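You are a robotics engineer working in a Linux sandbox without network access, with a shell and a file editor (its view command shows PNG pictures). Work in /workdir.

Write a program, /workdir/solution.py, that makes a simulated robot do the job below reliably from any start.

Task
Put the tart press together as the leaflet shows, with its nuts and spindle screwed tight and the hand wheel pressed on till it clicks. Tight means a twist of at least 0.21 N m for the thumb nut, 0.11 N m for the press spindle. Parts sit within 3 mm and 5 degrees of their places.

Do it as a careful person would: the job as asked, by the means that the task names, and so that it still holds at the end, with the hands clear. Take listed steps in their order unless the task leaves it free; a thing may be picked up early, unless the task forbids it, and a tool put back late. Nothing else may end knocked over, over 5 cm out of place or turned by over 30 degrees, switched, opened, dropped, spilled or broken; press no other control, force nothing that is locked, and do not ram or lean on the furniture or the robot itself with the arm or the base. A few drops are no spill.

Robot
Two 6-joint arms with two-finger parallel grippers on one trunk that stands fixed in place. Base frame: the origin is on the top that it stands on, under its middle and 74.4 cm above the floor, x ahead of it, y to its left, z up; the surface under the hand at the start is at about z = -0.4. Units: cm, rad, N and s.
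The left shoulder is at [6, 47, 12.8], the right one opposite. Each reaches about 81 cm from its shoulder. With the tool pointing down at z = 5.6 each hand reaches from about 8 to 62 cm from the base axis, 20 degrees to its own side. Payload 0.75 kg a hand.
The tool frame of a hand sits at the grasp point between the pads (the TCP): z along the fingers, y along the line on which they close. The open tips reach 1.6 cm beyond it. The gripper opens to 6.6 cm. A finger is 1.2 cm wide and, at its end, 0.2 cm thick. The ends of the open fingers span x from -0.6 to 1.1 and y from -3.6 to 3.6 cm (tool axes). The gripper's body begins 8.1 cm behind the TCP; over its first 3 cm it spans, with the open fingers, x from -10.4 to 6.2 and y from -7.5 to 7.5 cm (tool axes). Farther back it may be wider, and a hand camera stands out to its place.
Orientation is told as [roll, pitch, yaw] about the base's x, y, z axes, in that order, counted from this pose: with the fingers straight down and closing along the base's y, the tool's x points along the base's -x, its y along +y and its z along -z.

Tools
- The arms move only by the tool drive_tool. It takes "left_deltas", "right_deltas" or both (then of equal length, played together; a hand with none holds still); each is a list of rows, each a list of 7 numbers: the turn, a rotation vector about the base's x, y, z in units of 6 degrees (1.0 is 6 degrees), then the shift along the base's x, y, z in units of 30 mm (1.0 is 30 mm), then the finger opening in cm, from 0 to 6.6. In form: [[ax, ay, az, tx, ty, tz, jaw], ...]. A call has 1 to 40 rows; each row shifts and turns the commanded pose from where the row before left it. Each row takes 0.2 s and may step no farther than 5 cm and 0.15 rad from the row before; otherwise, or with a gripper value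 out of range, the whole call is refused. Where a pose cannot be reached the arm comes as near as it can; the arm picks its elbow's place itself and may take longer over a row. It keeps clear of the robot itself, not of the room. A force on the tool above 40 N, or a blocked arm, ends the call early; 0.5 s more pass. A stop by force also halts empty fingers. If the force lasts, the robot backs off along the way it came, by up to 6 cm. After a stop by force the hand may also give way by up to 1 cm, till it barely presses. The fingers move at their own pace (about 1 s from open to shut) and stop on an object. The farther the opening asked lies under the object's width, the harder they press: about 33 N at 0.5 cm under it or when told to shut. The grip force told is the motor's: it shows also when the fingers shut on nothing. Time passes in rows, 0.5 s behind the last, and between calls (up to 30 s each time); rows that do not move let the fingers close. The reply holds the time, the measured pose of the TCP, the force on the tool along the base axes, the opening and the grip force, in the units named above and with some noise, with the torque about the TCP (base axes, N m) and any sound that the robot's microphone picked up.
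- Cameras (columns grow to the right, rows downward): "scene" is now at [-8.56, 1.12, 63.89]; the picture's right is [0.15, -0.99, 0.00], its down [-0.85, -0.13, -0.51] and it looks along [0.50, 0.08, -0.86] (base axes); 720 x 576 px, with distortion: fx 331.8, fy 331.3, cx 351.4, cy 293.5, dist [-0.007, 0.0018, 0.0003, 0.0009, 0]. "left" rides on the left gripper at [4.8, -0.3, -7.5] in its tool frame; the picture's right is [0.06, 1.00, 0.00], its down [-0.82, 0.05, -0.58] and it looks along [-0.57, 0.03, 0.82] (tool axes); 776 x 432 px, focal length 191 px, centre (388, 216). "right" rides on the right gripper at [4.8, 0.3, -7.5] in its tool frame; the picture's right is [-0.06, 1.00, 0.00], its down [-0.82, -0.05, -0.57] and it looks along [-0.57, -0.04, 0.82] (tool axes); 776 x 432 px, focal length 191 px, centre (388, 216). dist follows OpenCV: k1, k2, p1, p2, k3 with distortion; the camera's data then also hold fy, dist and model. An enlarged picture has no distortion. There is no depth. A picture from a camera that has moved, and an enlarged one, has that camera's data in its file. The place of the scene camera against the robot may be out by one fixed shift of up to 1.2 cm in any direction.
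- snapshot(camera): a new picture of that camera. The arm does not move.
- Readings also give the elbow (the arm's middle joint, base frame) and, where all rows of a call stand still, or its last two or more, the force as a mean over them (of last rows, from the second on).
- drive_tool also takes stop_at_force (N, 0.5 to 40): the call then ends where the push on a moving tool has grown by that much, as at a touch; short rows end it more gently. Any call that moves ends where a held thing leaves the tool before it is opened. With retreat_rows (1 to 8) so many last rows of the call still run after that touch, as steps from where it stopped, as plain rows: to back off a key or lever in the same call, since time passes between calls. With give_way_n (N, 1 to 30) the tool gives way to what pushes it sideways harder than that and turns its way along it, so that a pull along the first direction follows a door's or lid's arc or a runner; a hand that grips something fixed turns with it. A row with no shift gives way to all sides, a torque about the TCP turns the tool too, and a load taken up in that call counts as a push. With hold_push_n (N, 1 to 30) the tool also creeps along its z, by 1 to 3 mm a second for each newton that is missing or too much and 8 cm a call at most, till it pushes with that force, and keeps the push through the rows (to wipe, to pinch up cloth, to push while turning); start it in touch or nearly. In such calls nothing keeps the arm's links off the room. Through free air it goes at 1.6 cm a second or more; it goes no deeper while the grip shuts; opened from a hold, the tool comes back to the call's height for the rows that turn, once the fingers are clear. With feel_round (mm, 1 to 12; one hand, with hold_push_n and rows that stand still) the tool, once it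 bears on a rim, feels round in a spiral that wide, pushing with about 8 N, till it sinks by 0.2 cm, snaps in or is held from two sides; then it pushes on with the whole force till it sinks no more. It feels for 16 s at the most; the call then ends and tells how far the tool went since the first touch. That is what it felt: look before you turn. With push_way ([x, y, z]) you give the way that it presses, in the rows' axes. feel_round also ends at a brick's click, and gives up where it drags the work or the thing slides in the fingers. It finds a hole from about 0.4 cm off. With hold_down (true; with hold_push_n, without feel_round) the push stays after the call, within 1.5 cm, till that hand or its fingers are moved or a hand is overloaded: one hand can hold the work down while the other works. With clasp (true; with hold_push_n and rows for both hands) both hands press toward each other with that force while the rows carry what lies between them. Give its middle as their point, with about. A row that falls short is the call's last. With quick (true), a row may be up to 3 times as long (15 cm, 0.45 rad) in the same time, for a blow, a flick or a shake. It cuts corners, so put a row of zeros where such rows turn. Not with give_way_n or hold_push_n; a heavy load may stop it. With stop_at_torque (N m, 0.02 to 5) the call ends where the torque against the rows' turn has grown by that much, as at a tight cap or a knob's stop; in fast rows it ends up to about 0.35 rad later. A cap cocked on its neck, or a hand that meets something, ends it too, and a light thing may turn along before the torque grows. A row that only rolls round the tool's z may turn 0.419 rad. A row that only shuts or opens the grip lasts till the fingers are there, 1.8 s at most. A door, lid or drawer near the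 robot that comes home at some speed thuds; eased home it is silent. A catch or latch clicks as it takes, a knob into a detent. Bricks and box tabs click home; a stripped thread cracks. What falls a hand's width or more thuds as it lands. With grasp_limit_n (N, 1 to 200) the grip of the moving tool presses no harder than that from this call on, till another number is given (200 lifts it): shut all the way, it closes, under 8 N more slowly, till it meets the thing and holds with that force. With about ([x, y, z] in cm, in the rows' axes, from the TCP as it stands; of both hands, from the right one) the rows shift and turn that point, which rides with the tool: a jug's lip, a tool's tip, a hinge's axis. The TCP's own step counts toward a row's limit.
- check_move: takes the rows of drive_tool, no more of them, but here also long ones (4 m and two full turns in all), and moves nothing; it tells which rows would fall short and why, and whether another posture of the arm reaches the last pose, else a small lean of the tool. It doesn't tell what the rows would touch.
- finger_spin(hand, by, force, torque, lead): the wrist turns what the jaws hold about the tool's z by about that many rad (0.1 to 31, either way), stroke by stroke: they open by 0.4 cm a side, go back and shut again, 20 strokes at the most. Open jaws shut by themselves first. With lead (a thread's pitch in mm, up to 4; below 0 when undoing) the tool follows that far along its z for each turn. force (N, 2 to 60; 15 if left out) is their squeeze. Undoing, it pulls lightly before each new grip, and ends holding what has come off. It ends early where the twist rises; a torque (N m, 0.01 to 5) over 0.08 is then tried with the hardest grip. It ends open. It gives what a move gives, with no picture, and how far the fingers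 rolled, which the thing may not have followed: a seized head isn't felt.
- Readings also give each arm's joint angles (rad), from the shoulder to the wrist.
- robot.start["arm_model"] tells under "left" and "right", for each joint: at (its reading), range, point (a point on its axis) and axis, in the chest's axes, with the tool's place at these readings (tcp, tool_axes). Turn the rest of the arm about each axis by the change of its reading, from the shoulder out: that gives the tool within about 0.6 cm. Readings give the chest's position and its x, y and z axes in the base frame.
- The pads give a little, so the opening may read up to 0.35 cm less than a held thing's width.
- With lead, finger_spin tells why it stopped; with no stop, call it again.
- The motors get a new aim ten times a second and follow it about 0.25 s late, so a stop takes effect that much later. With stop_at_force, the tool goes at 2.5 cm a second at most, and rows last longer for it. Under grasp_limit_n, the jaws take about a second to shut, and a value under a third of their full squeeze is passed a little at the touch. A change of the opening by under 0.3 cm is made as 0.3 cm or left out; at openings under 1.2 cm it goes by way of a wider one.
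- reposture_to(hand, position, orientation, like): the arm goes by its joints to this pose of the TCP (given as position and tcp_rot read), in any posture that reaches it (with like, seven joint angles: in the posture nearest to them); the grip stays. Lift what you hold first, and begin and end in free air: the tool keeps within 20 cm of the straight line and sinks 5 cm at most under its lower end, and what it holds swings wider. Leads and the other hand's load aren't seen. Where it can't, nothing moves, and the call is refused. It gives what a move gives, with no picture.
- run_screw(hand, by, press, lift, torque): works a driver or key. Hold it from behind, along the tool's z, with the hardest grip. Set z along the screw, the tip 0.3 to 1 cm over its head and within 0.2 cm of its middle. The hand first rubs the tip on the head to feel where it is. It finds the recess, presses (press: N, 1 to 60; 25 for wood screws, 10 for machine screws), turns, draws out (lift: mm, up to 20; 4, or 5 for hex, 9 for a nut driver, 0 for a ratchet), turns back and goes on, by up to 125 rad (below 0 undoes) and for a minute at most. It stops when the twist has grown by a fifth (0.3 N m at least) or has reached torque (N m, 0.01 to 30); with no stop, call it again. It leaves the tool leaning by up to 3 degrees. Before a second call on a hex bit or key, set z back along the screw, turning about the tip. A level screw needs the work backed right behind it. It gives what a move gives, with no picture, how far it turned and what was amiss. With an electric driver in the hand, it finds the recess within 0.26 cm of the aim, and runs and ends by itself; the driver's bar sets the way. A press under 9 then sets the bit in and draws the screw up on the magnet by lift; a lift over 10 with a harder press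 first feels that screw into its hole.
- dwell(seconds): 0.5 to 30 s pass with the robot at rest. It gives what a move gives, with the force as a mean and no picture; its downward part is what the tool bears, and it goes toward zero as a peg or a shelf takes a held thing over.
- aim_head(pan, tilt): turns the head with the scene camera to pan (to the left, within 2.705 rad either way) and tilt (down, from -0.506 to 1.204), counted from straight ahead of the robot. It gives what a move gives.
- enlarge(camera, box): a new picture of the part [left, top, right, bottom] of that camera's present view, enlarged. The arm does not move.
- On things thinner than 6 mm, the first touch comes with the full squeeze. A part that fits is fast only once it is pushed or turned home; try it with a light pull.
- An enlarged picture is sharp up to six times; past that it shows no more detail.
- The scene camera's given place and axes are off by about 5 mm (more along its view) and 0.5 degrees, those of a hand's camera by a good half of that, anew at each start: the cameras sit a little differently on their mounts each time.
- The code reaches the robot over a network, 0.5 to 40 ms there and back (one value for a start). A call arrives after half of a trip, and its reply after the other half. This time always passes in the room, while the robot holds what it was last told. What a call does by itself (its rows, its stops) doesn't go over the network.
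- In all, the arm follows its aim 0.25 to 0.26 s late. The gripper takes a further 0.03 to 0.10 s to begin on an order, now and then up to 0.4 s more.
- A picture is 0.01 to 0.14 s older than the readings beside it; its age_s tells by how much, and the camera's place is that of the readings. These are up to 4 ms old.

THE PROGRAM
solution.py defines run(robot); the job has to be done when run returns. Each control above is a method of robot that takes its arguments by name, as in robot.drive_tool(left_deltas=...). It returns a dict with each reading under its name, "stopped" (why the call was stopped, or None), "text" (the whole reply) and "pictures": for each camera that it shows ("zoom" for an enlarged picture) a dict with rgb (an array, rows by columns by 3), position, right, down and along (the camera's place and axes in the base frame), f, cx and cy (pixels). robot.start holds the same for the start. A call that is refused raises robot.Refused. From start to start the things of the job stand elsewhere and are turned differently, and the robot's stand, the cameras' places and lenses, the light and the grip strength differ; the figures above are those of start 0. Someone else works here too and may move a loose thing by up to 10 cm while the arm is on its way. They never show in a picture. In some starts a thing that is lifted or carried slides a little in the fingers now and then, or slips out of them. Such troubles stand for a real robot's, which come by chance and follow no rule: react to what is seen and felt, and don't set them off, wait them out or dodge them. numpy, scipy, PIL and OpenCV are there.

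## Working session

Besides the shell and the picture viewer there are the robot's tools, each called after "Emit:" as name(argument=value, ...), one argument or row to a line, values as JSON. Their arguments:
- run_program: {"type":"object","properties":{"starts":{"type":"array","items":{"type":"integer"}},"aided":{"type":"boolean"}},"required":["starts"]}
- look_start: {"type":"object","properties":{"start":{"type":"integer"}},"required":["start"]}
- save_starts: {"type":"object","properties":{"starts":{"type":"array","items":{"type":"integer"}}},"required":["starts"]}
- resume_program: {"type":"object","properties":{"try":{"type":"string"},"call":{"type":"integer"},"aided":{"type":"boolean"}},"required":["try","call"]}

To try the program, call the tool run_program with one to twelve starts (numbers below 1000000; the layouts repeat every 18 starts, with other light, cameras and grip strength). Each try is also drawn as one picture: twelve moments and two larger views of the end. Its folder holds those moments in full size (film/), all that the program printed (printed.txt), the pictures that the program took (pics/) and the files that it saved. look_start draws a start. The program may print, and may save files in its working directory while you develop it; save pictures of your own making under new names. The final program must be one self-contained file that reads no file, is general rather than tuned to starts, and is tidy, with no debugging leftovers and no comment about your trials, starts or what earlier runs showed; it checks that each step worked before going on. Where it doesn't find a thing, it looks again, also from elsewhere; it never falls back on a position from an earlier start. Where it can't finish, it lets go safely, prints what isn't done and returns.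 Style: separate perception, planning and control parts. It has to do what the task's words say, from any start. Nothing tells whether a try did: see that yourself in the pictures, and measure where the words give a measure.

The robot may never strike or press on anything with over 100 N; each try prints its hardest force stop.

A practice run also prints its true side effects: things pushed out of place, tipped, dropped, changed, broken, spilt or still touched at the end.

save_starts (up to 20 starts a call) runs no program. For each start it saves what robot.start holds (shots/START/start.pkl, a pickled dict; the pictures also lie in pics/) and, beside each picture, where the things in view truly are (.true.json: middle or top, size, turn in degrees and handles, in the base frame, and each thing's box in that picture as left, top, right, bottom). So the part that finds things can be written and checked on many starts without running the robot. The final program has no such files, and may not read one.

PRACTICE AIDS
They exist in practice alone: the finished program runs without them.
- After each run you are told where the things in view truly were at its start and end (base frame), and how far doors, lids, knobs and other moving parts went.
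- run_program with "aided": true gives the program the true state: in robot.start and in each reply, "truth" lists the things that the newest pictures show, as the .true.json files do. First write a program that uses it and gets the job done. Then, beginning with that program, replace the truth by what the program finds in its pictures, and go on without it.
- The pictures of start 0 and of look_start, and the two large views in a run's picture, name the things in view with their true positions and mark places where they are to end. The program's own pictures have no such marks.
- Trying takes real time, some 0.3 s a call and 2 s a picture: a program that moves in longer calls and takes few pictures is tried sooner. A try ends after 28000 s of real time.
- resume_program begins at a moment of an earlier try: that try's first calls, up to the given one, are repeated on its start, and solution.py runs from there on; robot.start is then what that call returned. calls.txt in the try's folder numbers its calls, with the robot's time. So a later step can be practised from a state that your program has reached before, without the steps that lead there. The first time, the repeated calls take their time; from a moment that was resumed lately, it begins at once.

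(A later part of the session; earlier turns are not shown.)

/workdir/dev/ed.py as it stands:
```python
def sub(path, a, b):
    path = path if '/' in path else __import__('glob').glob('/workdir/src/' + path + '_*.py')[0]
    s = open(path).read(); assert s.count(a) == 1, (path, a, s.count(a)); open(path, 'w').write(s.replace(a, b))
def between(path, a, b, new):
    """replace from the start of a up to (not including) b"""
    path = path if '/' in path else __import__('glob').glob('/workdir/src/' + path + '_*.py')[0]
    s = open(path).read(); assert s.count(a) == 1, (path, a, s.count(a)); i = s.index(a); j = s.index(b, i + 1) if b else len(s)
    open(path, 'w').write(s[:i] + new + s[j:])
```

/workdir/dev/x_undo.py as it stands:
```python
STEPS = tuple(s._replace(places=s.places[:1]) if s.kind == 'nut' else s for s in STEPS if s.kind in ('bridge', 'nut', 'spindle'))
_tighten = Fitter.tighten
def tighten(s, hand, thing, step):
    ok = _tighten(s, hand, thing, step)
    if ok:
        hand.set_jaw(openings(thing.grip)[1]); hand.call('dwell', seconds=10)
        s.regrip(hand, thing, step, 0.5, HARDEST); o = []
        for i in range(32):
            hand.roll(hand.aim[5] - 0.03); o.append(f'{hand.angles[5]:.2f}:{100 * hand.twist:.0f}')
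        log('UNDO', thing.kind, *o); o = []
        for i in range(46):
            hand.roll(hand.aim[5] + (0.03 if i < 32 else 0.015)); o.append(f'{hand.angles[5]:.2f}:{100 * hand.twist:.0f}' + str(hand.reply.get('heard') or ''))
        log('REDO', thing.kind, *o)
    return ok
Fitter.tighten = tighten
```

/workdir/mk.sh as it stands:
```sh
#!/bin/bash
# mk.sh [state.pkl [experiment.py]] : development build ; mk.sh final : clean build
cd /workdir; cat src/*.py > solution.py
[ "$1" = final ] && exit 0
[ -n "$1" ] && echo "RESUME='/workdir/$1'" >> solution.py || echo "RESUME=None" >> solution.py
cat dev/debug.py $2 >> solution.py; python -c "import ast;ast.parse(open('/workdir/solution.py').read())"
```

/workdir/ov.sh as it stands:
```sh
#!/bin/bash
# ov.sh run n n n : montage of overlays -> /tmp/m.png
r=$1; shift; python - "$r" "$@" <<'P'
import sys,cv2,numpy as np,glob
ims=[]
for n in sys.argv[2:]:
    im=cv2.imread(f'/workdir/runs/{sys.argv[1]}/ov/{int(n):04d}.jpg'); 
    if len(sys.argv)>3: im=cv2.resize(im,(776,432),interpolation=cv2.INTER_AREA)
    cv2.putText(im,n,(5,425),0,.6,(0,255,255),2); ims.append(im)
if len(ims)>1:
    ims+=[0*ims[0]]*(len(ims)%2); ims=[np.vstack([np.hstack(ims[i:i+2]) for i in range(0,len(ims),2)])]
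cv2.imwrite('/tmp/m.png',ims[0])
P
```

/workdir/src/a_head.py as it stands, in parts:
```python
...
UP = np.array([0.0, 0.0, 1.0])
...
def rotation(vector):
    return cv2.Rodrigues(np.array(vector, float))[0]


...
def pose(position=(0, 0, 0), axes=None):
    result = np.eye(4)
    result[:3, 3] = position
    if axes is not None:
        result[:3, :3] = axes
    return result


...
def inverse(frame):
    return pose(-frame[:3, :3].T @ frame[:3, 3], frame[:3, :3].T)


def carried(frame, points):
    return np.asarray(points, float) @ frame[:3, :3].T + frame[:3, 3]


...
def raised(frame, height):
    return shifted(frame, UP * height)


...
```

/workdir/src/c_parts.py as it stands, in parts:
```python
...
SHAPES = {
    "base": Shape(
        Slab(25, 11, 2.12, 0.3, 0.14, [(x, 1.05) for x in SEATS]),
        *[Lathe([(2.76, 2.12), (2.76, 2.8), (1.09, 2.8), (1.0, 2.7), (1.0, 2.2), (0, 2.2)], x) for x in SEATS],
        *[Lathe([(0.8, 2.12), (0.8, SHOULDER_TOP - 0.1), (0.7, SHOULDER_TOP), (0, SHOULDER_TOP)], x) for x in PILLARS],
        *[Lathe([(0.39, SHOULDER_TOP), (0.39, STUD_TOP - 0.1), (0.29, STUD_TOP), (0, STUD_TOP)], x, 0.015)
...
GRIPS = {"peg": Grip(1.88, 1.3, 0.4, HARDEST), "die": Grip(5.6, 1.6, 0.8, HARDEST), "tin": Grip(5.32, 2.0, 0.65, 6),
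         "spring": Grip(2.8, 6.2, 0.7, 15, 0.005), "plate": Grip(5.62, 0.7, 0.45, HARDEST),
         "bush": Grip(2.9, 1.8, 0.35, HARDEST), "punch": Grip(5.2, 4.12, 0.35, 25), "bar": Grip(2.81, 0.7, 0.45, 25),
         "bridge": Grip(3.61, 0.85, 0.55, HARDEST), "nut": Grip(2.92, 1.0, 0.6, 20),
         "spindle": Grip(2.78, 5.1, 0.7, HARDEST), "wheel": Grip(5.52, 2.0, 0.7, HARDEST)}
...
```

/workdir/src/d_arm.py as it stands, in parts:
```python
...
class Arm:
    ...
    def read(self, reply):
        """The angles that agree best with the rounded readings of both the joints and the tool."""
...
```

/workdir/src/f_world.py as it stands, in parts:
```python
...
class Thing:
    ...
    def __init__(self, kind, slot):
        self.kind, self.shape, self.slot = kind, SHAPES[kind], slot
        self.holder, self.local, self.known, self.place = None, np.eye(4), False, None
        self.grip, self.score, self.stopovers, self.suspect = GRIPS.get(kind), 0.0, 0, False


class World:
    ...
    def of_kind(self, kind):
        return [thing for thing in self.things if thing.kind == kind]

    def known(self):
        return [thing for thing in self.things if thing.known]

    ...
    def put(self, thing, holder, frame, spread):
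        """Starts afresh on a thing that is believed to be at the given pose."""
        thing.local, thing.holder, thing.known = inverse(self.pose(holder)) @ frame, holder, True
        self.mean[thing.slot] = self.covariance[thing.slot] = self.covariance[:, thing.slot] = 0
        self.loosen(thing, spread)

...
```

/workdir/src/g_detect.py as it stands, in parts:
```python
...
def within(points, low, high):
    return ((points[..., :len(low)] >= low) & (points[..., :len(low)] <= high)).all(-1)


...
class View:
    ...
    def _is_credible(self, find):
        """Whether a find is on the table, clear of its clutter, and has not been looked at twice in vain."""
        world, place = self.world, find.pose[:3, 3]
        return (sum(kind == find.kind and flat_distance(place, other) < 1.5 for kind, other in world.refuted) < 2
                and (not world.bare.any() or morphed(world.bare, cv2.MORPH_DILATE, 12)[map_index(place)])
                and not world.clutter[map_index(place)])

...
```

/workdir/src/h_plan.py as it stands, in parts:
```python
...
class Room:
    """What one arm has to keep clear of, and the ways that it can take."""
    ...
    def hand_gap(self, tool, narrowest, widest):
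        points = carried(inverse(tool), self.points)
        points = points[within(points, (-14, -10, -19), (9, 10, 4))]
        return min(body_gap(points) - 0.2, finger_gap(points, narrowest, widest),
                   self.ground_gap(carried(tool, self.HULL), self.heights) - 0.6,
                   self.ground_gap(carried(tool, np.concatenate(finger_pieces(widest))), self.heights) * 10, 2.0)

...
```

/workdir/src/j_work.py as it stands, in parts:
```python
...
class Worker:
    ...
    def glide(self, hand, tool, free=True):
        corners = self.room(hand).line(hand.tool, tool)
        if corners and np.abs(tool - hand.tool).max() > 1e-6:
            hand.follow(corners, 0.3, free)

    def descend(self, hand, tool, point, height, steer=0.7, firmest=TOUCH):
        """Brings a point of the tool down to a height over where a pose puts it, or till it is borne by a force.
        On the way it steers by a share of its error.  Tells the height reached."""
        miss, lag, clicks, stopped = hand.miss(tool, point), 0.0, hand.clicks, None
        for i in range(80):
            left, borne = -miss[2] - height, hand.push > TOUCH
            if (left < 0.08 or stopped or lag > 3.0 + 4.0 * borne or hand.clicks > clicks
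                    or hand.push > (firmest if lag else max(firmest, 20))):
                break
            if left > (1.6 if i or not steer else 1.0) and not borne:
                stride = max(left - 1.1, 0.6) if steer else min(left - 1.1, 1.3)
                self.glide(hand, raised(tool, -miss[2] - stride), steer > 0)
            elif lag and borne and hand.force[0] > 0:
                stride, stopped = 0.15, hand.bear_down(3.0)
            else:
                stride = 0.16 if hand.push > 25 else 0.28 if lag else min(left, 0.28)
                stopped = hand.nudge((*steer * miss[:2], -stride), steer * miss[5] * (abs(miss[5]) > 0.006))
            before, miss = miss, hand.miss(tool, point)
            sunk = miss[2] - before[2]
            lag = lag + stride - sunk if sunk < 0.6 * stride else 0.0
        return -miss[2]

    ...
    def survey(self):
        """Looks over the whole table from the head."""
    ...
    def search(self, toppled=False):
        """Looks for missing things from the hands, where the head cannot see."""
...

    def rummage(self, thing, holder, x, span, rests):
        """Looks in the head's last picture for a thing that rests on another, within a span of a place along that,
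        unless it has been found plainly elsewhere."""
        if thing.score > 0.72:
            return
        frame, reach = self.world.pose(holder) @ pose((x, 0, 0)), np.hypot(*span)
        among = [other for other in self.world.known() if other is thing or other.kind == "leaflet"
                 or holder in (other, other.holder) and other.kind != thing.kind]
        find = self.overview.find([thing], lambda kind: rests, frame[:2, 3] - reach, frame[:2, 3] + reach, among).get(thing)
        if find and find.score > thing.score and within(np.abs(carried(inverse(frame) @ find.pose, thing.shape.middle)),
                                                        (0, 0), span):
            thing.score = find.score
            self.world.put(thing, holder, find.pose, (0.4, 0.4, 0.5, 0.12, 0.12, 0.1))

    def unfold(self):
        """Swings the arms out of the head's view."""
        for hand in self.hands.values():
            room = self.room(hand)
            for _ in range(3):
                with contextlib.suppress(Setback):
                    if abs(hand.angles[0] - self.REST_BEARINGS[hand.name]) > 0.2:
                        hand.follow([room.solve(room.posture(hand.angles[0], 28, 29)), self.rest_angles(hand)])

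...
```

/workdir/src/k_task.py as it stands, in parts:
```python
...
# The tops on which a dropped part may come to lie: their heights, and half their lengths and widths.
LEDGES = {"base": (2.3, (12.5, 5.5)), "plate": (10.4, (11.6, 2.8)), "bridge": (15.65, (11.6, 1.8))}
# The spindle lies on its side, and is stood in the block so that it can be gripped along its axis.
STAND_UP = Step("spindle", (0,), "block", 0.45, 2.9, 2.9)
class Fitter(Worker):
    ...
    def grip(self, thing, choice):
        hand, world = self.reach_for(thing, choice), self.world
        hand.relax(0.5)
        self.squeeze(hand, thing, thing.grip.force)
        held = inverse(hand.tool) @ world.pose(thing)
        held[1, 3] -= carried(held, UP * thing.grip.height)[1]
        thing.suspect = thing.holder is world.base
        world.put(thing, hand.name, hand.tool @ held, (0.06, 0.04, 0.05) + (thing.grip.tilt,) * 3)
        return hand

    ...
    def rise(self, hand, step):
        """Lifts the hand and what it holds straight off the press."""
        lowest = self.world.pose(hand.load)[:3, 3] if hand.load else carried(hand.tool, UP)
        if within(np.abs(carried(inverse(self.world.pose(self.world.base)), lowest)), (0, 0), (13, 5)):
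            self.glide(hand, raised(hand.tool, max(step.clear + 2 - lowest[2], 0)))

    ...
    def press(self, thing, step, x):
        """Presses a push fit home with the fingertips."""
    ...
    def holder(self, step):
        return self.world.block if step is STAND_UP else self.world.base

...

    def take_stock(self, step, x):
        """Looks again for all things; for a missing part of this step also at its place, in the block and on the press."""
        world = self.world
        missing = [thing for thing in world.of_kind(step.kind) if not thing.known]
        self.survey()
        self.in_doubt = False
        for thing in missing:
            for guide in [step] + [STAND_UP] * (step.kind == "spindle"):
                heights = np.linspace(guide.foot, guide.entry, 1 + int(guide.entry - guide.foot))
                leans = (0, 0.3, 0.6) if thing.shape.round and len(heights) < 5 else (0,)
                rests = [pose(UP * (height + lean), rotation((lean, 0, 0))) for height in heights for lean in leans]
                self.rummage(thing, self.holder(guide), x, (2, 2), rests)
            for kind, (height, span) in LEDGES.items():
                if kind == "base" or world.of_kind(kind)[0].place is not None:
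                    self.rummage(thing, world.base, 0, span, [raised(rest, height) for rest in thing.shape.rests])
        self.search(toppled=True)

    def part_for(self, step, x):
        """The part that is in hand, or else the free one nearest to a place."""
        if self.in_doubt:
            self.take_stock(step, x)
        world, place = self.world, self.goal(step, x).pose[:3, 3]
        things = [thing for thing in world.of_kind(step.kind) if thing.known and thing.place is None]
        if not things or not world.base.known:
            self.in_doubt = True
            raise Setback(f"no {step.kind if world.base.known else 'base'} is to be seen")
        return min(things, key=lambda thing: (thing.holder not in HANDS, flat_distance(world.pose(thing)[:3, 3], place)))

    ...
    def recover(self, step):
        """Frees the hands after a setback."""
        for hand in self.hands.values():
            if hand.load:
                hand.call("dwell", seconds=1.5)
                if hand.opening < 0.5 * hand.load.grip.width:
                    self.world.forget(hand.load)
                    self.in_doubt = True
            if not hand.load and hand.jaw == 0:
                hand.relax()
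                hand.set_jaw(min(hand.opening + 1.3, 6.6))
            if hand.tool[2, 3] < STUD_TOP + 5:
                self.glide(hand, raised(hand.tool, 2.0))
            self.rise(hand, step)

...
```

```bash
cd /workdir; awk -F'|' '$1>=8 && $1<=150' runs/044_start86/log.txt | grep -v "desc\|! drive" | cut -c1-230
```

```text
9|11 detect scene missing [] new leaflet[54.5 12.1]0.84 base[33.3 12.2]0.86 peg[23.4 17.0]0.92 peg[16.7 27.3]0.92 die[23.9 -14.4]0.86 die[22.9 -31.1]0.85 tin[40.5 -8.4]0.85 tin[60.2 -18.0]0.84 spring[26.2 -6.7]0.94 spring[17.9 -4.
9|11 detect scene missing [] new
19|40 calibrated right [-0.43 -0.18 -0.13  0.6  -0.03  2.4 ] [-0.1  -0.56  2.76  0.18 -0.26 -0.1 ] [3.06 3.75 0.59 0.12 0.11 0.36]
30|62 calibrated left [-0.92 -0.2   0.21  2.69  0.58  2.1 ] [-1.9   2.1   0.93 -0.06 -0.07 -0.28] [2.36 2.36 0.46 0.1  0.11 0.24]
30|62 STEP bridge 0
30|62 take bridge left cost 0.9 [315.2 434.1 19.2 0.0 0.0 90.4] [-0.1 -0.0 2.4 -0.0 0.7 1.4]
32|65   look tool [0.1 1.4 -0.2 0.1 -0.0 -0.1] base 0.78 [-0.6 -0.2 -0.0] bridge 0.91 [-0.7 -0.5 0.0 0.0 0.0 0.1]
39|73   took 3.56 26.9
41|75   look tool [0.1 -0.3 0.2 0.0 0.0 -0.0] base 0.76 [-0.0 -0.0 -0.0] bridge 0.91 [-0.1 -0.1 -0.0 -0.1 0.2 -0.2]
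43|79   look tool [0.7 -0.0 -0.7 0.0 -0.1 0.0] base 0.91 [-0.0 -0.0 0.0] bridge 0.84 [0.5 0.2 0.5 0.2 -0.3 0.1]
47|82   look tool [0.0 -0.1 -0.1 -0.0 -0.1 0.0] base 0.91 [-0.1 -0.1 -0.0] bridge 0.85 [-0.3 -0.1 -0.4 -0.1 0.2 -0.1]
59|94   look tool [0.3 0.2 -0.1 0.0 -0.0 -0.0] base 0.92 [-0.5 0.4 -0.0] bridge 0.89 [0.6 -0.6 0.2 -0.3 0.0 0.1]
59|94 put bridge on base [0.6 -0.6 140.7 0.0 0.3 0.1]
60|96 STEP nut -9.7
60|96 take nut left cost 1.3 [466.9 372.4 20.2 0.0 0.0 160.9] [-0.2 0.4 1.8 -0.0 1.0 0.1]
62|100   look tool [0.7 -0.1 0.0 -0.0 -0.0 -0.1] base 0.00 [0.2 0.0 0.0] nut 0.37 [-0.0 0.2 0.0 0.0 0.0 0.0]
63|100   look tool [0.1 0.1 0.2 -0.0 -0.0 -0.0] base 0.00 [0.1 0.0 0.0] nut 0.39 [-0.0 0.1 0.0 0.0 0.0 0.0]
63|100 FORGET nut [464.5 373.2 0.0 0.0 0.0 0.0]
63|100 SETBACK the nut isn't where it was
64|102 STEP recovered
71|107 detect scene missing ['nut'] new
71|107 detect scene missing ['nut'] new
71|107 RUMMAGED nut [92.4 -7.5 37.6 60.3 29.7 -60.3] 0.8259670925665751
71|107 FORGET nut [340.6 221.7 37.6 -27.3 62.7 27.3]
71|107 SETBACK the nut is out of reach
71|107 STEP recovered
77|107 detect scene missing ['nut'] new
77|107 detect scene missing ['nut'] new
77|107 RUMMAGED nut [88.9 -1.5 37.6 59.5 30.5 -59.5] 0.7247497889131087
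77|107 FORGET nut [334.5 218.5 37.6 -28.2 61.8 28.2]
77|107 SETBACK the nut is out of reach
77|107 STEP recovered
83|107 detect scene missing ['nut'] new
83|107 detect scene missing ['nut'] new
83|107 RUMMAGED nut [106.0 1.6 37.6 -66.5 -23.5 113.5] 0.6603420013144424
85|129   look tool [0.3 0.1 -0.1 0.0 -0.0 0.0] base 0.86 [0.1 -0.1 -0.0] nut 0.68 [6.6 2.5 -1.1 -2.7 4.7 1.5]
86|129   look tool [-0.0 0.1 -0.1 0.0 -0.0 0.0] base 0.85 [0.0 -0.1 -0.0] nut 0.66 [6.7 1.8 -2.0 -1.2 0.5 6.4]
86|129 FORGET nut [332.3 235.9 37.6 21.0 -69.0 -159.0]
86|129 SETBACK the nut isn't where it was
88|133 STEP recovered
89|135 SETBACK the left arm was stopped in row 3 (left hand): the held thing left the tool; the commanded pose is now the measured one
95|135 detect scene missing ['nut'] new
95|135 detect scene missing ['nut'] new
95|135 RUMMAGED nut [104.8 3.7 37.6 -68.6 -21.4 111.4] 0.6217243959093012
97|144   look tool [0.2 -0.1 0.1 -0.0 -0.0 0.1] base 0.83 [0.0 -0.1 0.0] nut 0.68 [3.0 2.0 -0.9 2.8 5.8 0.3]
98|144   look tool [-0.0 0.1 0.0 0.0 0.0 -0.0] base 0.83 [-0.0 -0.1 0.0] nut 0.70 [2.9 2.1 -0.8 -1.0 5.8 -1.0]
98|144 FORGET nut [330.3 235.0 37.6 19.0 -71.0 -161.0]
98|144 SETBACK the nut isn't where it was
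100|148 STEP recovered
107|152 detect scene missing ['nut'] new
107|152 detect scene missing ['nut'] new
107|152 RUMMAGED nut [-1.2 5.2 156.5 -0.2 -0.1 -87.7] 0.622669874442418
109|161   look tool [-0.2 -0.5 -0.1 -0.0 0.1 0.0] base 0.88 [0.0 -0.0 0.0] nut 0.87 [4.5 1.5 -1.4 -1.4 -8.3 1.1]
109|161 FORGET nut [328.7 130.7 155.1 -8.1 1.1 1.1]
109|161 SETBACK the nut offers no grasp
109|161 STEP recovered
116|169 detect scene missing ['nut'] new
116|169 detect scene missing ['nut'] new
116|169 RUMMAGED nut [-105.1 -1.7 37.6 81.0 9.0 -81.0] 0.6009671387298688
116|169 RUMMAGED nut [-1.2 5.3 156.5 -0.1 -0.1 -87.6] 0.6232772353318631
118|177   look tool [0.4 0.5 -0.2 0.1 -0.0 -0.0] base 0.89 [0.1 0.0 0.0] nut 0.84 [6.6 1.9 -2.8 -5.8 -3.1 -2.1]
118|177 FORGET nut [330.7 131.3 153.7 -2.9 5.8 -1.9]
118|177 SETBACK the nut offers no grasp
118|177 STEP recovered
125|184 detect scene missing ['nut'] new
125|184 detect scene missing ['nut'] new
125|184 SETBACK the left arm has no room
127|194   look tool [0.7 -0.5 -0.2 -0.1 0.0 -0.3] base 0.00 [0.2 0.4 0.0]
128|194 detect left missing ['nut'] new
128|194 SETBACK the left arm has no room
130|197   look tool [-0.1 -0.3 -0.5 0.1 0.0 0.2] base 0.84 [-0.1 -0.1 -0.0]
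131|197 detect left missing ['nut'] new
133|201   look tool [-0.1 -0.2 -0.0 0.0 -0.0 0.0] base 0.88 [-0.1 -0.1 0.0]
134|201 detect left missing [] new nut[43.8 27.8]0.91
134|201 take nut left cost 1.5 [440.5 279.3 20.2 0.0 0.0 -150.8] [-0.4 0.4 1.8 -0.0 1.0 -1.0]
136|205   look tool [0.3 -0.6 0.4 -0.1 -0.0 0.1] base 0.83 [0.0 0.0 0.0] nut 0.91 [-0.1 -0.1 0.0 0.0 0.0 0.0]
142|212   took 2.92 16.2
144|214   look tool [0.2 -0.1 0.2 -0.1 -0.0 0.0] base 0.00 [0.0 0.0 0.0] nut 0.91 [0.3 0.2 0.2 0.6 -0.0 -0.0]
146|219   look tool [0.2 -0.6 0.5 -0.1 0.0 0.0] base 0.90 [0.0 0.0 0.0] nut 0.89 [-0.1 -0.0 -0.0 0.1 0.6 -0.0]
```

```bash
cd /workdir && cat src/g_detect.py; sed -n '/^class Shape/,$p' src/b_shapes.py
```

```text
# ======================================================================
# Perception: finding things and free room on the table
# ======================================================================

FINE_SHIFTS = np.mgrid[-4:5, -4:5, :1].reshape(3, -1).T * 0.17


def map_index(points):
    cells = np.clip(np.rint(points[..., :2] - MAP_LOW).astype(int), 0, np.array(MAP_SIZE) - 1)
    return cells[..., 0], cells[..., 1]


def morphed(mask, operation, radius):
    return cv2.morphologyEx(mask.astype(np.uint8), operation, disc(radius)) > 0


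def within(points, low, high):
    return ((points[..., :len(low)] >= low) & (points[..., :len(low)] <= high)).all(-1)


@functools.lru_cache(maxsize=None)
def sketch(shape, direction):
    """A few of the edges that a shape shows from afar."""
    eye = 50 * unit(np.array(direction) + 0.01)
    edges = shape.edges(eye, 0.35 + 0.08 * shape.bound)
    return edges[~shape.hides(edges[:, :3] + 0.05 * edges[:, 6:9], eye)]


class Find:
    def __init__(self, kind, frame, score):
        self.kind, self.pose, self.score = kind, frame, score
        self.skin = carried(frame, SHAPES[kind].skin)

    def overlaps(self, skin):
        near = cKDTree(skin).query(self.skin, distance_upper_bound=0.6)[0] < 0.6
        return near.sum() > 0.25 * min(len(skin), len(self.skin))


class View:
    """A picture in which things are looked for on the table: first by colour, then by their edges."""

    GOOD_SCORE = 0.6

    def __init__(self, world, picture):
        self.world, self.picture = world, picture
        self.layers = functools.lru_cache(picture.edge_layers)
        self._refresh(world.known())
        logs = np.log(cv2.GaussianBlur(picture.rgb, (0, 0), 1.2).astype(np.float32) + 10)
        red, green, blue = cv2.split(logs - self._table_tone(logs))
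        light, warm, tint = (red + green + blue) / 3, red - blue, np.abs(red + blue - 2 * green)
        shade = np.clip(-light, 0, 1)
        contrast = cv2.morphologyEx(light, cv2.MORPH_GRADIENT, disc(3))
        plain = (warm > -1.1) & (tint < 0.45) & (light > -1.3)
        pale = plain & ((warm < -0.07) | (light > 0.15))
        self.masks = {
            "green": (red - green < -0.3) & (green - blue > -0.45) & (green > -1.3),
            "blue": (green - blue < -0.35) & (warm < -0.75) & (blue > -0.6),
            "yellow": (green - blue > 0.4) & (red - green < 0.7) & (red > -1.2),
            "red": red - green > 0.55,
            "dark": np.maximum(red, green) < -0.5,
            "brown": (warm > -0.1) & (light < -0.15) | (warm > 0.12),
            "pale": pale,
            "metal": pale | plain & (contrast > 0.2) & (warm < 0.25),
            "printed": morphed(contrast > 0.3, cv2.MORPH_DILATE, 8),
            "table": (light > -0.75) & (light < 0.25) & (warm > -0.15) & (warm < 0.13 + 1.1 * shade)
            & (tint < 0.09 + 0.3 * shade) & (contrast < 0.25),
            "foreign": (contrast > 0.3) | (tint > 0.4) | (light < -0.9)}

    def _refresh(self, known):
        """Takes up what the world has learnt about the camera, and which things are not to be looked among."""
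        self.back = inverse(self.world.camera(self.picture))
        self.projection = np.r_[np.c_[self.picture.focal * np.eye(2), self.picture.centre], [UP]] @ self.back[:3]
        self.free = np.pad((~self.taken(known, 0.3) & (self.picture.covered == 0))[2:-2, 2:-2], 2)

    def _flat_cells(self, points):
        if not points.size:
            return np.zeros(points.shape[:-1], int)
        pixels = cv2.perspectiveTransform(points.reshape(-1, 1, 3).astype(np.float32), self.projection)
        column, row = (np.clip(pixels[..., i] + 0.5, 0, self.picture.size[i] - 1).astype(np.int32) for i in (0, 1))
        return (row * int(self.picture.size[0]) + column).reshape(points.shape[:-1])

    def cells(self, points):
        seen = carried(self.back, points)
        row, column, shown = self.picture.cells(self.picture.pixels(seen))
        return row, column, shown & (seen[..., 2] > 2.5)

    def _table_tone(self, logs):
        """The colour of the bare table at each pixel, followed outward from the middle of the work place."""
        row, column, shown = self.cells(MAP_CELLS)
        colours = cv2.blur(logs, (5, 5))[row, column]
        inner = shown & within(MAP_CELLS, (0, -30), (50, 55))
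        if inner.sum() < 50:
            return np.median(logs, (0, 1))
        tone = np.broadcast_to(np.median(colours[inner], 0), colours.shape)
        for _ in range(12):
            off = colours - tone
            light = off.mean(2, keepdims=True)
            weights = inner * np.exp(-(light[..., 0] / 0.25) ** 2 - (((off - light) / 0.06) ** 2).sum(2))
            sums = cv2.GaussianBlur(np.dstack([colours * weights[..., None], weights]), (0, 0), 4)
            tone = (sums[..., :3] + 1e-4 * tone) / (sums[..., 3:] + 1e-4)
            inner = shown & morphed(morphed(weights > 0.3, cv2.MORPH_OPEN, 1), cv2.MORPH_DILATE, 6)
        ground = np.array([[0, 1, MAP_LOW[0]], [1, 0, MAP_LOW[1]], [0, 0, 0], [0, 0, 1]])
        return cv2.warpPerspective(tone.astype(np.float32), self.projection @ ground,
                                   tuple(map(int, self.picture.size)), borderMode=cv2.BORDER_REPLICATE)

    def taken(self, things, margin):
        """The pixels that show some things."""
        mask = np.zeros(self.picture.rgb.shape[:2], np.uint8)
        for thing in things:
            frame = self.back @ self.world.pose(thing)
            for solid in thing.shape.solids:
                points = carried(frame, solid.skin(2.0))
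                points = points[points[:, 2] > 2.5]
                if len(points):
                    hull = cv2.convexHull(self.picture.pixels(points).astype(np.int32))
                    cv2.fillConvexPoly(mask, hull, 1)
                    cv2.polylines(mask, [hull], True, 1, 1 + int(2 * margin * self.picture.focal / points[:, 2].mean()))
        return mask > 0

    def find(self, things, rests_of, low=(-12, -60), high=(80, 95), among=()):
        """The poses of as many of the things as are found between two corners, in the rests that rests_of gives.
        They may lie among some of the known things, but clear of the others."""
        known = [thing for thing in self.world.known() if thing not in among]
        self._refresh(known)
        finds = [find for kind in dict.fromkeys(thing.kind for thing in things) for rest in rests_of(kind)
                 for find in self._candidates(kind, rest, low, high)
                 if find.score > self.GOOD_SCORE - 0.05 * (kind == "spindle") and self._is_credible(find)]
        skins, found = [carried(self.world.pose(thing), thing.shape.skin) for thing in known], {}
        for find in sorted(finds, key=lambda find: -find.score - 0.03 * (find.pose[2, 2] > 0.99)):
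            waiting = [thing for thing in things if thing.kind == find.kind and thing not in found]
            if waiting and not any(find.overlaps(skin) for skin in skins):
                found[waiting[0]] = find
                skins.append(find.skin)
        return found

    def _is_credible(self, find):
        """Whether a find is on the table, clear of its clutter, and has not been looked at twice in vain."""
        world, place = self.world, find.pose[:3, 3]
        return (sum(kind == find.kind and flat_distance(place, other) < 1.5 for kind, other in world.refuted) < 2
                and (not world.bare.any() or morphed(world.bare, cv2.MORPH_DILATE, 12)[map_index(place)])
                and not world.clutter[map_index(place)])

    def _share(self, points, mask):
        cells = self._flat_cells(points)
        shown = self.free.take(cells)
        return (mask.take(cells) & shown).sum(-1) / np.maximum(shown.sum(-1), 0.3 * points.shape[-2])

    def _candidates(self, kind, rest, low, high):
        shape, mask = SHAPES[kind], self.masks[COLOURS[kind]]
        step, yaws, tipped = 0.5 + 0.01 * shape.bound, np.zeros(1), abs(rest[2, 2]) < 0.99
        if kind == "leaflet":
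            yaws, low, high = np.arange(-0.3, 0.31, 0.03), (35, -20), (75, 60)
        elif tipped or not shape.round:
            yaws = np.arange(0, np.pi * (1 + tipped), 0.7 / shape.bound)
        probes = carried(rest, shape.skin[np.random.default_rng(0).permutation(len(shape.skin))[:24]])
        middle, on_table = carried(rest, shape.middle), carried(rest, shape.skin)[:, 2].min() < 0.2
        inside, outside = probes - 0.25 * unit(probes - middle), probes + 3.5 * unit((probes - middle) * (1, 3, 0))
        row, column, shown = self.cells(MAP_CELLS + middle)
        coloured = morphed(mask & self.free, cv2.MORPH_OPEN, 3)[row, column] & shown
        places = np.mgrid[low[0]:high[0]:step, low[1]:high[1]:step, :1].reshape(3, -1).T
        places = places[morphed(coloured, cv2.MORPH_DILATE, 1 + int(shape.bound / 2))[map_index(places)]]
        tries = []
        for yaw in yaws:
            turn = about_z(yaw).T
            kept = places[self._share(places[:, None] + inside[:6] @ turn, mask) > 0.3]
            shares = (self._share(kept[:, None] + inside @ turn, mask)
                      - 0.6 * self._share(kept[:, None] + outside @ turn, mask) * (kind != "leaflet"))
            kept, shares = kept[shares > 0.33], shares[shares > 0.33]
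            patches = np.floor(kept[:, :2] / 30) @ (1, 100)
            for patch in np.unique(patches):
                chosen = np.flatnonzero(patches == patch)
                chosen = chosen[np.argsort(-shares[chosen])[:800]]
                group, centre = kept[chosen], kept[chosen].mean(0)
                scores = (self._edge_scores(shape, upright(centre, yaw) @ rest, group - centre, [0], 5)[0]
                          + 0.4 * shares[chosen])
                for _ in range(4):
                    best = np.argmax(scores)
                    tries.append((scores[best], upright(group[best], yaw) @ rest))
                    scores = scores - 9 * (np.linalg.norm(group - group[best], axis=1) < 2)
        turns, finer = np.array([0, -0.25, 0.25, -0.5, 0.5])[:1 + 4 * (len(yaws) > 1)] / shape.bound, []
        for _, frame in sorted(tries, key=lambda entry: -entry[0])[:10 + len(yaws)]:
            scores = self._edge_scores(shape, frame, FINE_SHIFTS, turns, 2)
            turn, shift = np.unravel_index(np.argmax(scores), scores.shape)
            finer.append((scores.max(), pose(frame[:3, 3] + FINE_SHIFTS[shift], about_z(turns[turn]) @ frame[:3, :3])))
        for _, frame in sorted(finer, key=lambda entry: -entry[0])[:7]:
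            frame, score = self._settle(shape, frame)
            colour, table = (self._share(carried(frame @ inverse(rest), points), self.masks[name])
                             for points, name in ((inside, COLOURS[kind]), (outside, "table")))
            yield Find(kind, frame, score - 0.6 * max(0.65 - colour, 0) - 0.2 * max(0.5 - table, 0) * on_table)

    def _edge_scores(self, shape, frame, shifts, turns, slack):
        """For each turn and shift of a pose: how many of the shape's edges have their like nearby."""
        edges = sketch(shape, tuple(np.rint(4 * unit(inverse(self.back @ frame)[:3, 3]))))
        layer = layer_of(Outline(self.picture, self.back @ frame, edges).normals)
        points = np.array([edges[:, :3] @ (about_z(turn) @ frame[:3, :3]).T for turn in turns]) + frame[:3, 3]
        cells = self._flat_cells(points.astype(np.float32)[:, None] + shifts.astype(np.float32)[:, None])
        values = np.where(self.free.take(cells), self.layers(slack).take(cells + layer * self.free.size), 90)
        return values @ edges[:, 9] / edges[:, 9].sum() / 255

    def _settle(self, shape, frame):
        """Slides a shape on the table till its edges fit.  Gives its pose and how well they do."""
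        height, score = frame[2, 3], 0.0
        for doubts in ((2.0, 1.6, 1.2), (0.9, 0.6, 0.4, 0.2)):
            edges, share = self.world.shown_edges(self.picture, shape, frame, most=200)
            if edges[:, 9].sum() < 8:
                return frame, 0.0
            outline = Outline(self.picture, self.back @ frame, edges)
            outline.probe(self.picture, 2 * doubts[0] + 2)
            ways = np.diag([0, 0, 0, 0, 0, 0, 0.6])
            ways[:6, :6] = np.kron(np.eye(2), frame[:3, :3].T) * (1, 1, 0.04 * shape.bound, 0.01, 0.01, 0.2)
            change = np.zeros(7)
            for doubt in doubts:
                stiffness, force, _ = outline.pull(ways @ change, doubt)
                change += np.linalg.solve(ways.T @ stiffness @ ways + np.eye(7), ways.T @ force - change)
            change = ways @ change
            frame = nudged(frame, change[:6])
            row, column, _ = self.picture.cells(outline.pixels + outline.flow @ change[:6])
            aligned = np.average(self.layers(1)[layer_of(outline.normals), row, column], weights=outline.weights) / 255
            score = (outline.clearness(change) + aligned) / 2 - 0.4 * max(0.6 - share, 0)
        ray = frame[:3, 3] - inverse(self.back)[:3, 3]
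        return shifted(frame, ray * (height - frame[2, 3]) / ray[2]), score + 0.008 * min(shape.bound, 15)

    def terrain(self):
        """For each cell of the map: how high anything foreign may stand there, and whether it is bare table."""
        self._refresh(self.world.known())
        row, column, shown = self.cells(MAP_CELLS)
        taken = self.taken(self.world.known(), 1.0)[row, column]
        bare = morphed(self.masks["table"], cv2.MORPH_ERODE, 2)[row, column] & shown & ~taken
        labels = cv2.connectedComponents(morphed(bare, cv2.MORPH_OPEN, 1).astype(np.uint8), connectivity=4)[1]
        table = (labels > 0) & np.isin(labels, labels[within(MAP_CELLS, (5, -30), (45, 55))])
        places = np.concatenate([MAP_CELLS[table]] + [carried(self.world.pose(thing), thing.shape.skin) + 4
                                                     for thing in self.world.known()])
        axes = self.world.pose(self.world.of_kind("leaflet")[0])[:3, :2]
        outside = (MAP_CELLS @ axes - (places @ axes).max(0)).max(2)
        own = np.any([within(MAP_CELLS, arm.shoulder[:2] - 14, arm.shoulder[:2] + 14)
                      for arm in self.world.arms.values()], 0)
        open_ground = shown & ~taken & ~own & (MAP_CELLS[..., 0] > 8) & (outside < -5)
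        foreign = morphed(self.masks["foreign"], cv2.MORPH_DILATE, 4)[row, column] & open_ground
        rising = morphed(morphed(foreign, cv2.MORPH_CLOSE, 3) & open_ground & ~table, cv2.MORPH_OPEN, 1)
        heights, eye = WALL * (outside > 1), inverse(self.back)[:3, 3]
        for height in range(1, 28):
            heights[rising] = height
            rising &= ~table[map_index(eye + (MAP_CELLS - eye) * eye[2] / (eye[2] - height))]
        inside = cv2.fillConvexPoly(np.zeros(MAP_SIZE, np.uint8), cv2.convexHull(np.argwhere(table)[:, ::-1].copy()), 1)
        return heights, (inside > 0) & (heights == 0) & (table | taken)


class Shape:
    """A rigid thing made of lathes and slabs, standing on z = 0."""

    def __init__(self, *solids, reversible=False):
        self.solids, self.reversible = solids, reversible
        skin = np.concatenate([solid.skin(0.7) for solid in solids])
        self.skin = skin[np.unique(np.round(skin / 0.35), axis=0, return_index=True)[1]]
        self.height = float(skin[:, 2].max())
        self.radius = float(np.hypot(skin[:, 0], skin[:, 1]).max())
        self.middle = UP * self.height / 2
        self.bound = float(np.linalg.norm(skin - self.middle, axis=1).max())
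        self.round = all(isinstance(solid, Lathe) for solid in solids)

    def tipped(self, roll):
        """The pose in which it touches a table with its middle over the origin, rolled by some angle."""
        turn = rotation((-roll, 0, 0))
        return pose((0, -turn[1] @ self.middle, -(self.skin @ turn[2]).min()), turn)

    def rests(self):
        """The poses in which it can lie on a table; first the most upright."""
        hull = cv2.approxPolyDP(cv2.convexHull(self.skin[:, 1:].astype(np.float32)), 0.06, True)[:, 0]
        balance, rests = self.skin[:, 1:].mean(0), [np.eye(4)]
        for a, b in zip(hull, np.roll(hull, -1, 0)):
            along = unit(b - a)
            roll = np.arctan2(along[1], along[0])
            if (roll > 0.3 or roll < -3.1) and (b - a) @ along > 0.7 and min((balance - a) @ along, (b - balance) @ along) > -0.4:
                rests.append(self.tipped(roll))
        rests = sorted(rests, key=lambda rest: -rest[2, 2])[:len(rests) - self.reversible]
        stands = self.skin[self.skin[:, 2] < 0.05, 1].max() > 0.1 * self.height
        return rests if stands else rests[1:2]

    def edges(self, eye, spacing):
        return np.concatenate([solid.edges(eye, spacing) for solid in self.solids])

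    def hides(self, points, eye):
        ray = eye - points
        t = np.clip(((self.middle - points) * ray).sum(1) / (ray * ray).sum(1), 0, 1)
        near = np.flatnonzero(np.linalg.norm(points + t[:, None] * ray - self.middle, axis=1) < self.bound)
        hidden = np.zeros(len(points), bool)
        for solid in self.solids:
            if len(near):
                hit = solid.hides(points[near], eye)
                hidden[near[hit]] = True
                near = near[~hit]
        return hidden


def bore(x, radius, low, high, chamfer):
    """The wall of a hole with chamfered mouths."""
    return Lathe([(radius + chamfer, high), (radius, high - chamfer), (radius, low + chamfer),
                  (radius + chamfer, low)], x)
```

```bash
cd /workdir && grep -H RUMMAGED runs/0[34]*/log.txt | grep -v 044_ | sed 's/runs.//; s/.log.txt//' | cut -c1-100; ./ov.sh 044_start86 71 85 109 134
```

```text
032_start21:282|380 RUMMAGED tin [34.3 -5.5 43.2 9.6 13.5 144.3]
037_start50:527|810 RUMMAGED bush [95.5 5.2 23.0 0.2 -0.1 -87.6]
037_start53:1018|1283 RUMMAGED nut [-98.2 9.1 156.5 0.0 0.1 -82.3]
037_start53:1042|1324 RUMMAGED nut [-98.1 8.7 156.5 0.0 0.1 -82.2]
037_start53:1065|1360 RUMMAGED nut [-97.9 8.7 156.5 -0.1 0.0 -82.3]
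039_start44:1374|1806 RUMMAGED nut [96.7 0.2 156.5 -0.1 0.1 -7.9] 0.8196077114286175
```

View /tmp/m.png

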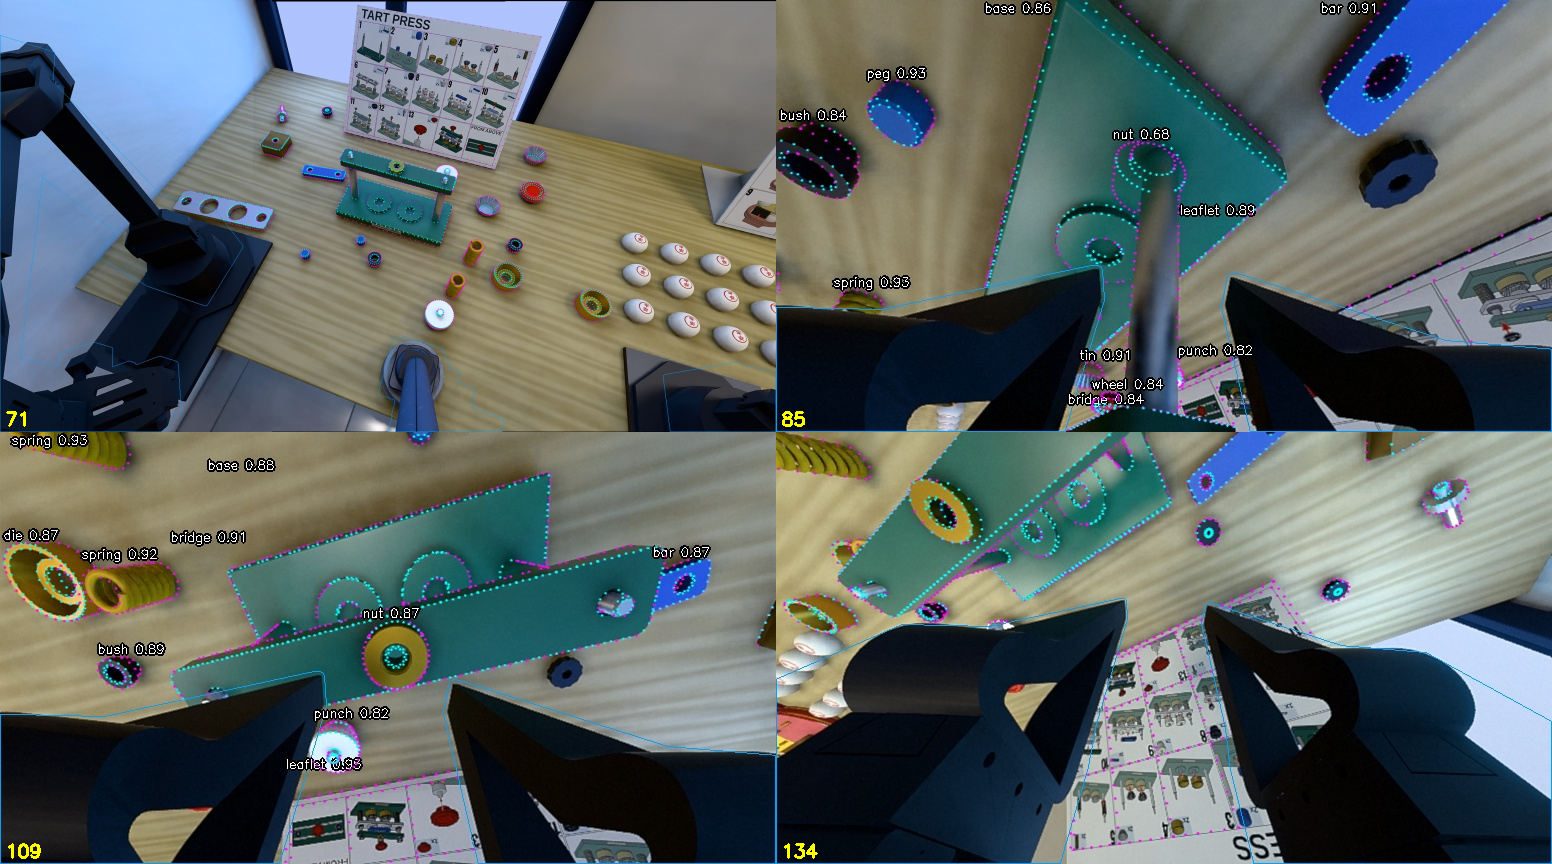

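```bash
cd /workdir && cat > /tmp/e.py <<'E'
exec(open('/workdir/dev/ed.py').read())
sub('f','''        self.grip, self.score, self.stopovers, self.suspect = GRIPS.get(kind), 0.0, 0, False''',
'''        self.grip, self.score, self.stopovers = GRIPS.get(kind), 0.0, 0
        self.handled = self.suspect = False''')
sub('g','''        return near.sum() > 0.25 * min(len(skin), len(self.skin))
''','''        return near.sum() > 0.25 * min(len(skin), len(self.skin))

    def is_pierced(self, skin):
        shape = SHAPES[self.kind]
        core = 0.55 * np.abs(shape.skin - shape.middle).max(0)
        return within(carried(inverse(self.pose), skin) - shape.middle, -core, core).any()
''')
sub('g','''high=(80, 95), among=()):
        """The poses of as many of the things as are found between two corners, in the rests that rests_of gives.
        They may lie among some of the known things, but clear of the others."""''','''high=(80, 95), among=(), allows=bool):
        """The poses of as many of the things as are found between two corners, in the rests that rests_of gives.
        They may lie among some of the known things where a test allows it, but clear of the others."""''')
sub('g','''(kind == "spindle") and self._is_credible(find)]''','''(kind == "spindle") and self._is_credible(find) and allows(find)]''')
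between('j','    def rummage(','    def unfold(','''    def rummage(self, thing, holder, x, span, rests, guided=False):
        """Looks in the head's last picture for a thing that rests on another, within a span of a place along that,
        unless it has been found plainly elsewhere.  Nothing but its guide may pass through it."""
        def allows(find):
            middle = carried(inverse(frame) @ find.pose, thing.shape.middle)
            return find.score > thing.score and within(np.abs(middle), (0, 0), span) and (guided or not find.is_pierced(solid))

        if thing.score > 0.72:
            return
        frame, reach = self.world.pose(holder) @ pose((x, 0, 0)), np.hypot(*span)
        solid = Room(self.world, "left", [thing]).points
        among = [other for other in self.world.known() if other is thing or other.kind == "leaflet"
                 or holder in (other, other.holder) and other.kind != thing.kind]
        for find in self.overview.find([thing], lambda kind: rests, frame[:2, 3] - reach, frame[:2, 3] + reach, among,
                                       allows).values():
            thing.score = find.score
            self.world.put(thing, holder, find.pose, (0.4, 0.4, 0.5, 0.12, 0.12, 0.1))

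''')
sub('j','''    def descend(self''','''    def lift(self, hand, height):
        """Takes a hand straight up by a height, or as far as it has room."""
        def gap(rise):
            return room.hand_gap(raised(hand.tool, rise), hand.opening, hand.opening)

        room, rises = self.room(hand), np.linspace(0, height, 2 + int(height))
        free = itertools.takewhile(lambda rise: gap(rise) > min(gap(0), 0) - 0.3, rises)
        self.glide(hand, raised(hand.tool, max(free)))

    def descend(self''')
sub('k','self.glide(hand, raised(hand.tool, max(step.clear + 2 - lowest[2], 0)))','self.lift(hand, max(step.clear + 2 - lowest[2], 0))')
sub('k','self.glide(hand, raised(hand.tool, 2.0))','self.lift(hand, 2.0)')
sub('k','thing.suspect = thing.holder is world.base','thing.handled, thing.suspect = True, thing.holder is world.base')
sub('k','"base": (2.3,','"base": (2.45,')
between('k','    def take_stock(','    def part_for(','''    def take_stock(self, step, x):
        """Looks again for all things; for a part that a hand has lost also at its place, in the block and on the press."""
        world = self.world
        lost = [thing for thing in world.of_kind(step.kind) if thing.handled and not thing.known]
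        self.survey()
        self.in_doubt = False
        for thing, guide in itertools.product(lost, [step] + [STAND_UP] * (step.kind == "spindle")):
            heights = np.linspace(guide.foot, guide.entry, 1 + int(guide.entry - guide.foot))
            leans = (0, 0.3, 0.6) if thing.shape.round and len(heights) < 5 else (0,)
            rests = [pose(UP * (height + lean), rotation((lean, 0, 0))) for height in heights for lean in leans]
            self.rummage(thing, self.holder(guide), x, (2, 2), rests, guided=True)
        self.search(toppled=True)
        for thing, (kind, (height, span)) in itertools.product(lost, LEDGES.items()):
            if kind == "base" or world.of_kind(kind)[0].place is not None:
                self.rummage(thing, world.base, 0, span, [raised(rest, height) for rest in thing.shape.rests])

''')
E
python /tmp/e.py && ./mk.sh && cat dev/x_drop.py && ls dev && ls runs/044_start86/st runs/037_start50/st | tr '\n' ' '; cat dev/lib.py
```

```text
# practice only: lets go of some parts a few cm over the table, to exercise the recovery
_take = Fitter.take
def take(s, thing, choice):
    if 'dice' not in DBG: DBG['dice'] = np.random.default_rng(int(abs(s.robot.start['left_position'][0]) * 1000))
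    table = thing.holder is None
    _take(s, thing, choice); d = DBG['dice']; h = s.hands[choice.hand]
    if table and d.random() < 0.12:
        s.glide(h, raised(h.tool, d.uniform(0, 4))); log('DROPTEST', thing.kind, told(s.world.pose(thing)))
        h.send(np.linspace(h.aim, h.aim + np.r_[0, 0, 0, d.uniform(-.15, .15), d.uniform(-.1, .1), 0], 3))
        h.set_jaw(min(h.opening + 0.6, 6.6)); s.glide(h, raised(h.tool, 2.5)); h.set_jaw(0.0)
        raise Setback('dropped on purpose')
Fitter.take = take
base0.py
cal0.py
cal1.py
cal2.py
cal3.py
cal4.py
carve.py
debug.py
dry.py
dry2.py
e1.py
e2.py
e3.py
e4.py
e5.py
e6.py
ed.py
fing.pkl
fing.py
fing2.py
fr.py
fr2.py
fr3.py
geo.py
hand0.pkl
hand1.pkl
hand2.pkl
ih.py
jd.py
kin1.py
kin2.py
lib.py
ng.py
p1.py
p2.py
pf.py
plot.py
pp.py
r1.py
r2.py
r3.py
r4.py
r5.py
ra.py
rl.py
rr.py
sa.py
sa2.py
sa3.py
sa4.py
sa5.py
sa6.py
sa7.py
sc.py
scene0.pkl
scene1.pkl
scene2.pkl
sp.py
stock.py
t1.py
t2.py
t3.py
t4.py
t5.py
t6.py
t7.py
t8.py
t9.py
tm.py
tw.py
x1.py
x1a.py
x2.py
x3.py
x4.py
x5.py
x_drop.py
x_nut.py
x_only.py
x_rep.py
x_strip.py
x_top.py
x_undo.py
xh.py
runs/037_start50/st: 135.pkl 167.pkl 227.pkl 252.pkl 30.pkl 310.pkl 351.pkl 392.pkl 426.pkl 491.pkl 492.pkl 499.pkl 509.pkl 520.pkl 527.pkl 84.pkl first.pkl  runs/044_start86/st: 100.pkl 109.pkl 118.pkl 30.pkl 363.pkl 60.pkl 616.pkl 64.pkl 71.pkl 77.pkl 88.pkl first.pkl import os,glob,json,pickle,sys,time
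os.environ['OMP_NUM_THREADS']='1';os.environ['OPENBLAS_NUM_THREADS']='1'
for _f in sorted(glob.glob('/workdir/src/*.py')): exec(compile(open(_f).read(),_f,'exec'))
sys.path.insert(0,'/workdir')
from mont import mont
from PIL import Image
np.set_printoptions(suppress=True,linewidth=200,precision=2)
NAMES={'tart press base':'base','centring peg':'peg','cup die':'die'}
def kind_of(n):
    for k,w in (('base','base'),('peg','peg'),('die','die'),('tin','tin'),('spring','spring'),('plate','plate'),('bush','bush'),('bar','bar'),('bridge','bridge'),('punch','punch'),('nut','nut'),('spindle','spindle'),('wheel','wheel'),('block','block')):
        if w in n.split(): return k
def load(f):
    d=json.load(open(f[:-4]+'.json')); d['rgb']=np.array(Image.open(f).convert('RGB')); return d
def start(s): return pickle.load(open(f'/workdir/shots/{s}/start.pkl','rb'))
def setstate(w,r):
    for h in HANDS: w.arm_moved(h,w.arms[h].solve(read_tool(r,h)),r[h+'_grip_width'])
def draw(w,pic,things=None,met={},scale=1,cover=True):
    im=pic.rgb.copy()
    if cover:
        c=cv2.findContours(pic.covered,cv2.RETR_LIST,cv2.CHAIN_APPROX_SIMPLE)[0]; cv2.drawContours(im,c,-1,(0,160,255),1)
    if scale!=1: im=cv2.resize(im,None,fx=scale,fy=scale,interpolation=cv2.INTER_CUBIC if scale>1 else cv2.INTER_AREA)
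    back=inverse(w.camera(pic))
    for t in things or w.known():
        e=w.shown_edges(pic,t.shape,w.pose(t),t)[0]
        if not len(e): continue
        px=(pic.pixels(carried(back@w.pose(t),e[:,:3]))+.5)*scale-.5
        for p,k in zip(px,e[:,9]): cv2.circle(im,tuple(np.rint(p*8).astype(int)),5,(255,0,255) if k==1 else (0,255,255),-1,cv2.LINE_AA,3)
        if t in met: cv2.putText(im,f'{t.kind} {met[t]:.2f}',(int(px[:,0].min()),int(px[:,1].min())-3),0,.42,(0,0,0),3); cv2.putText(im,f'{t.kind} {met[t]:.2f}',(int(px[:,0].min()),int(px[:,1].min())-3),0,.42,(255,255,255),1)
    return im
def truth_pose(t): return upright([*t['centre'][:2],0],np.radians(t['yaw']))
```

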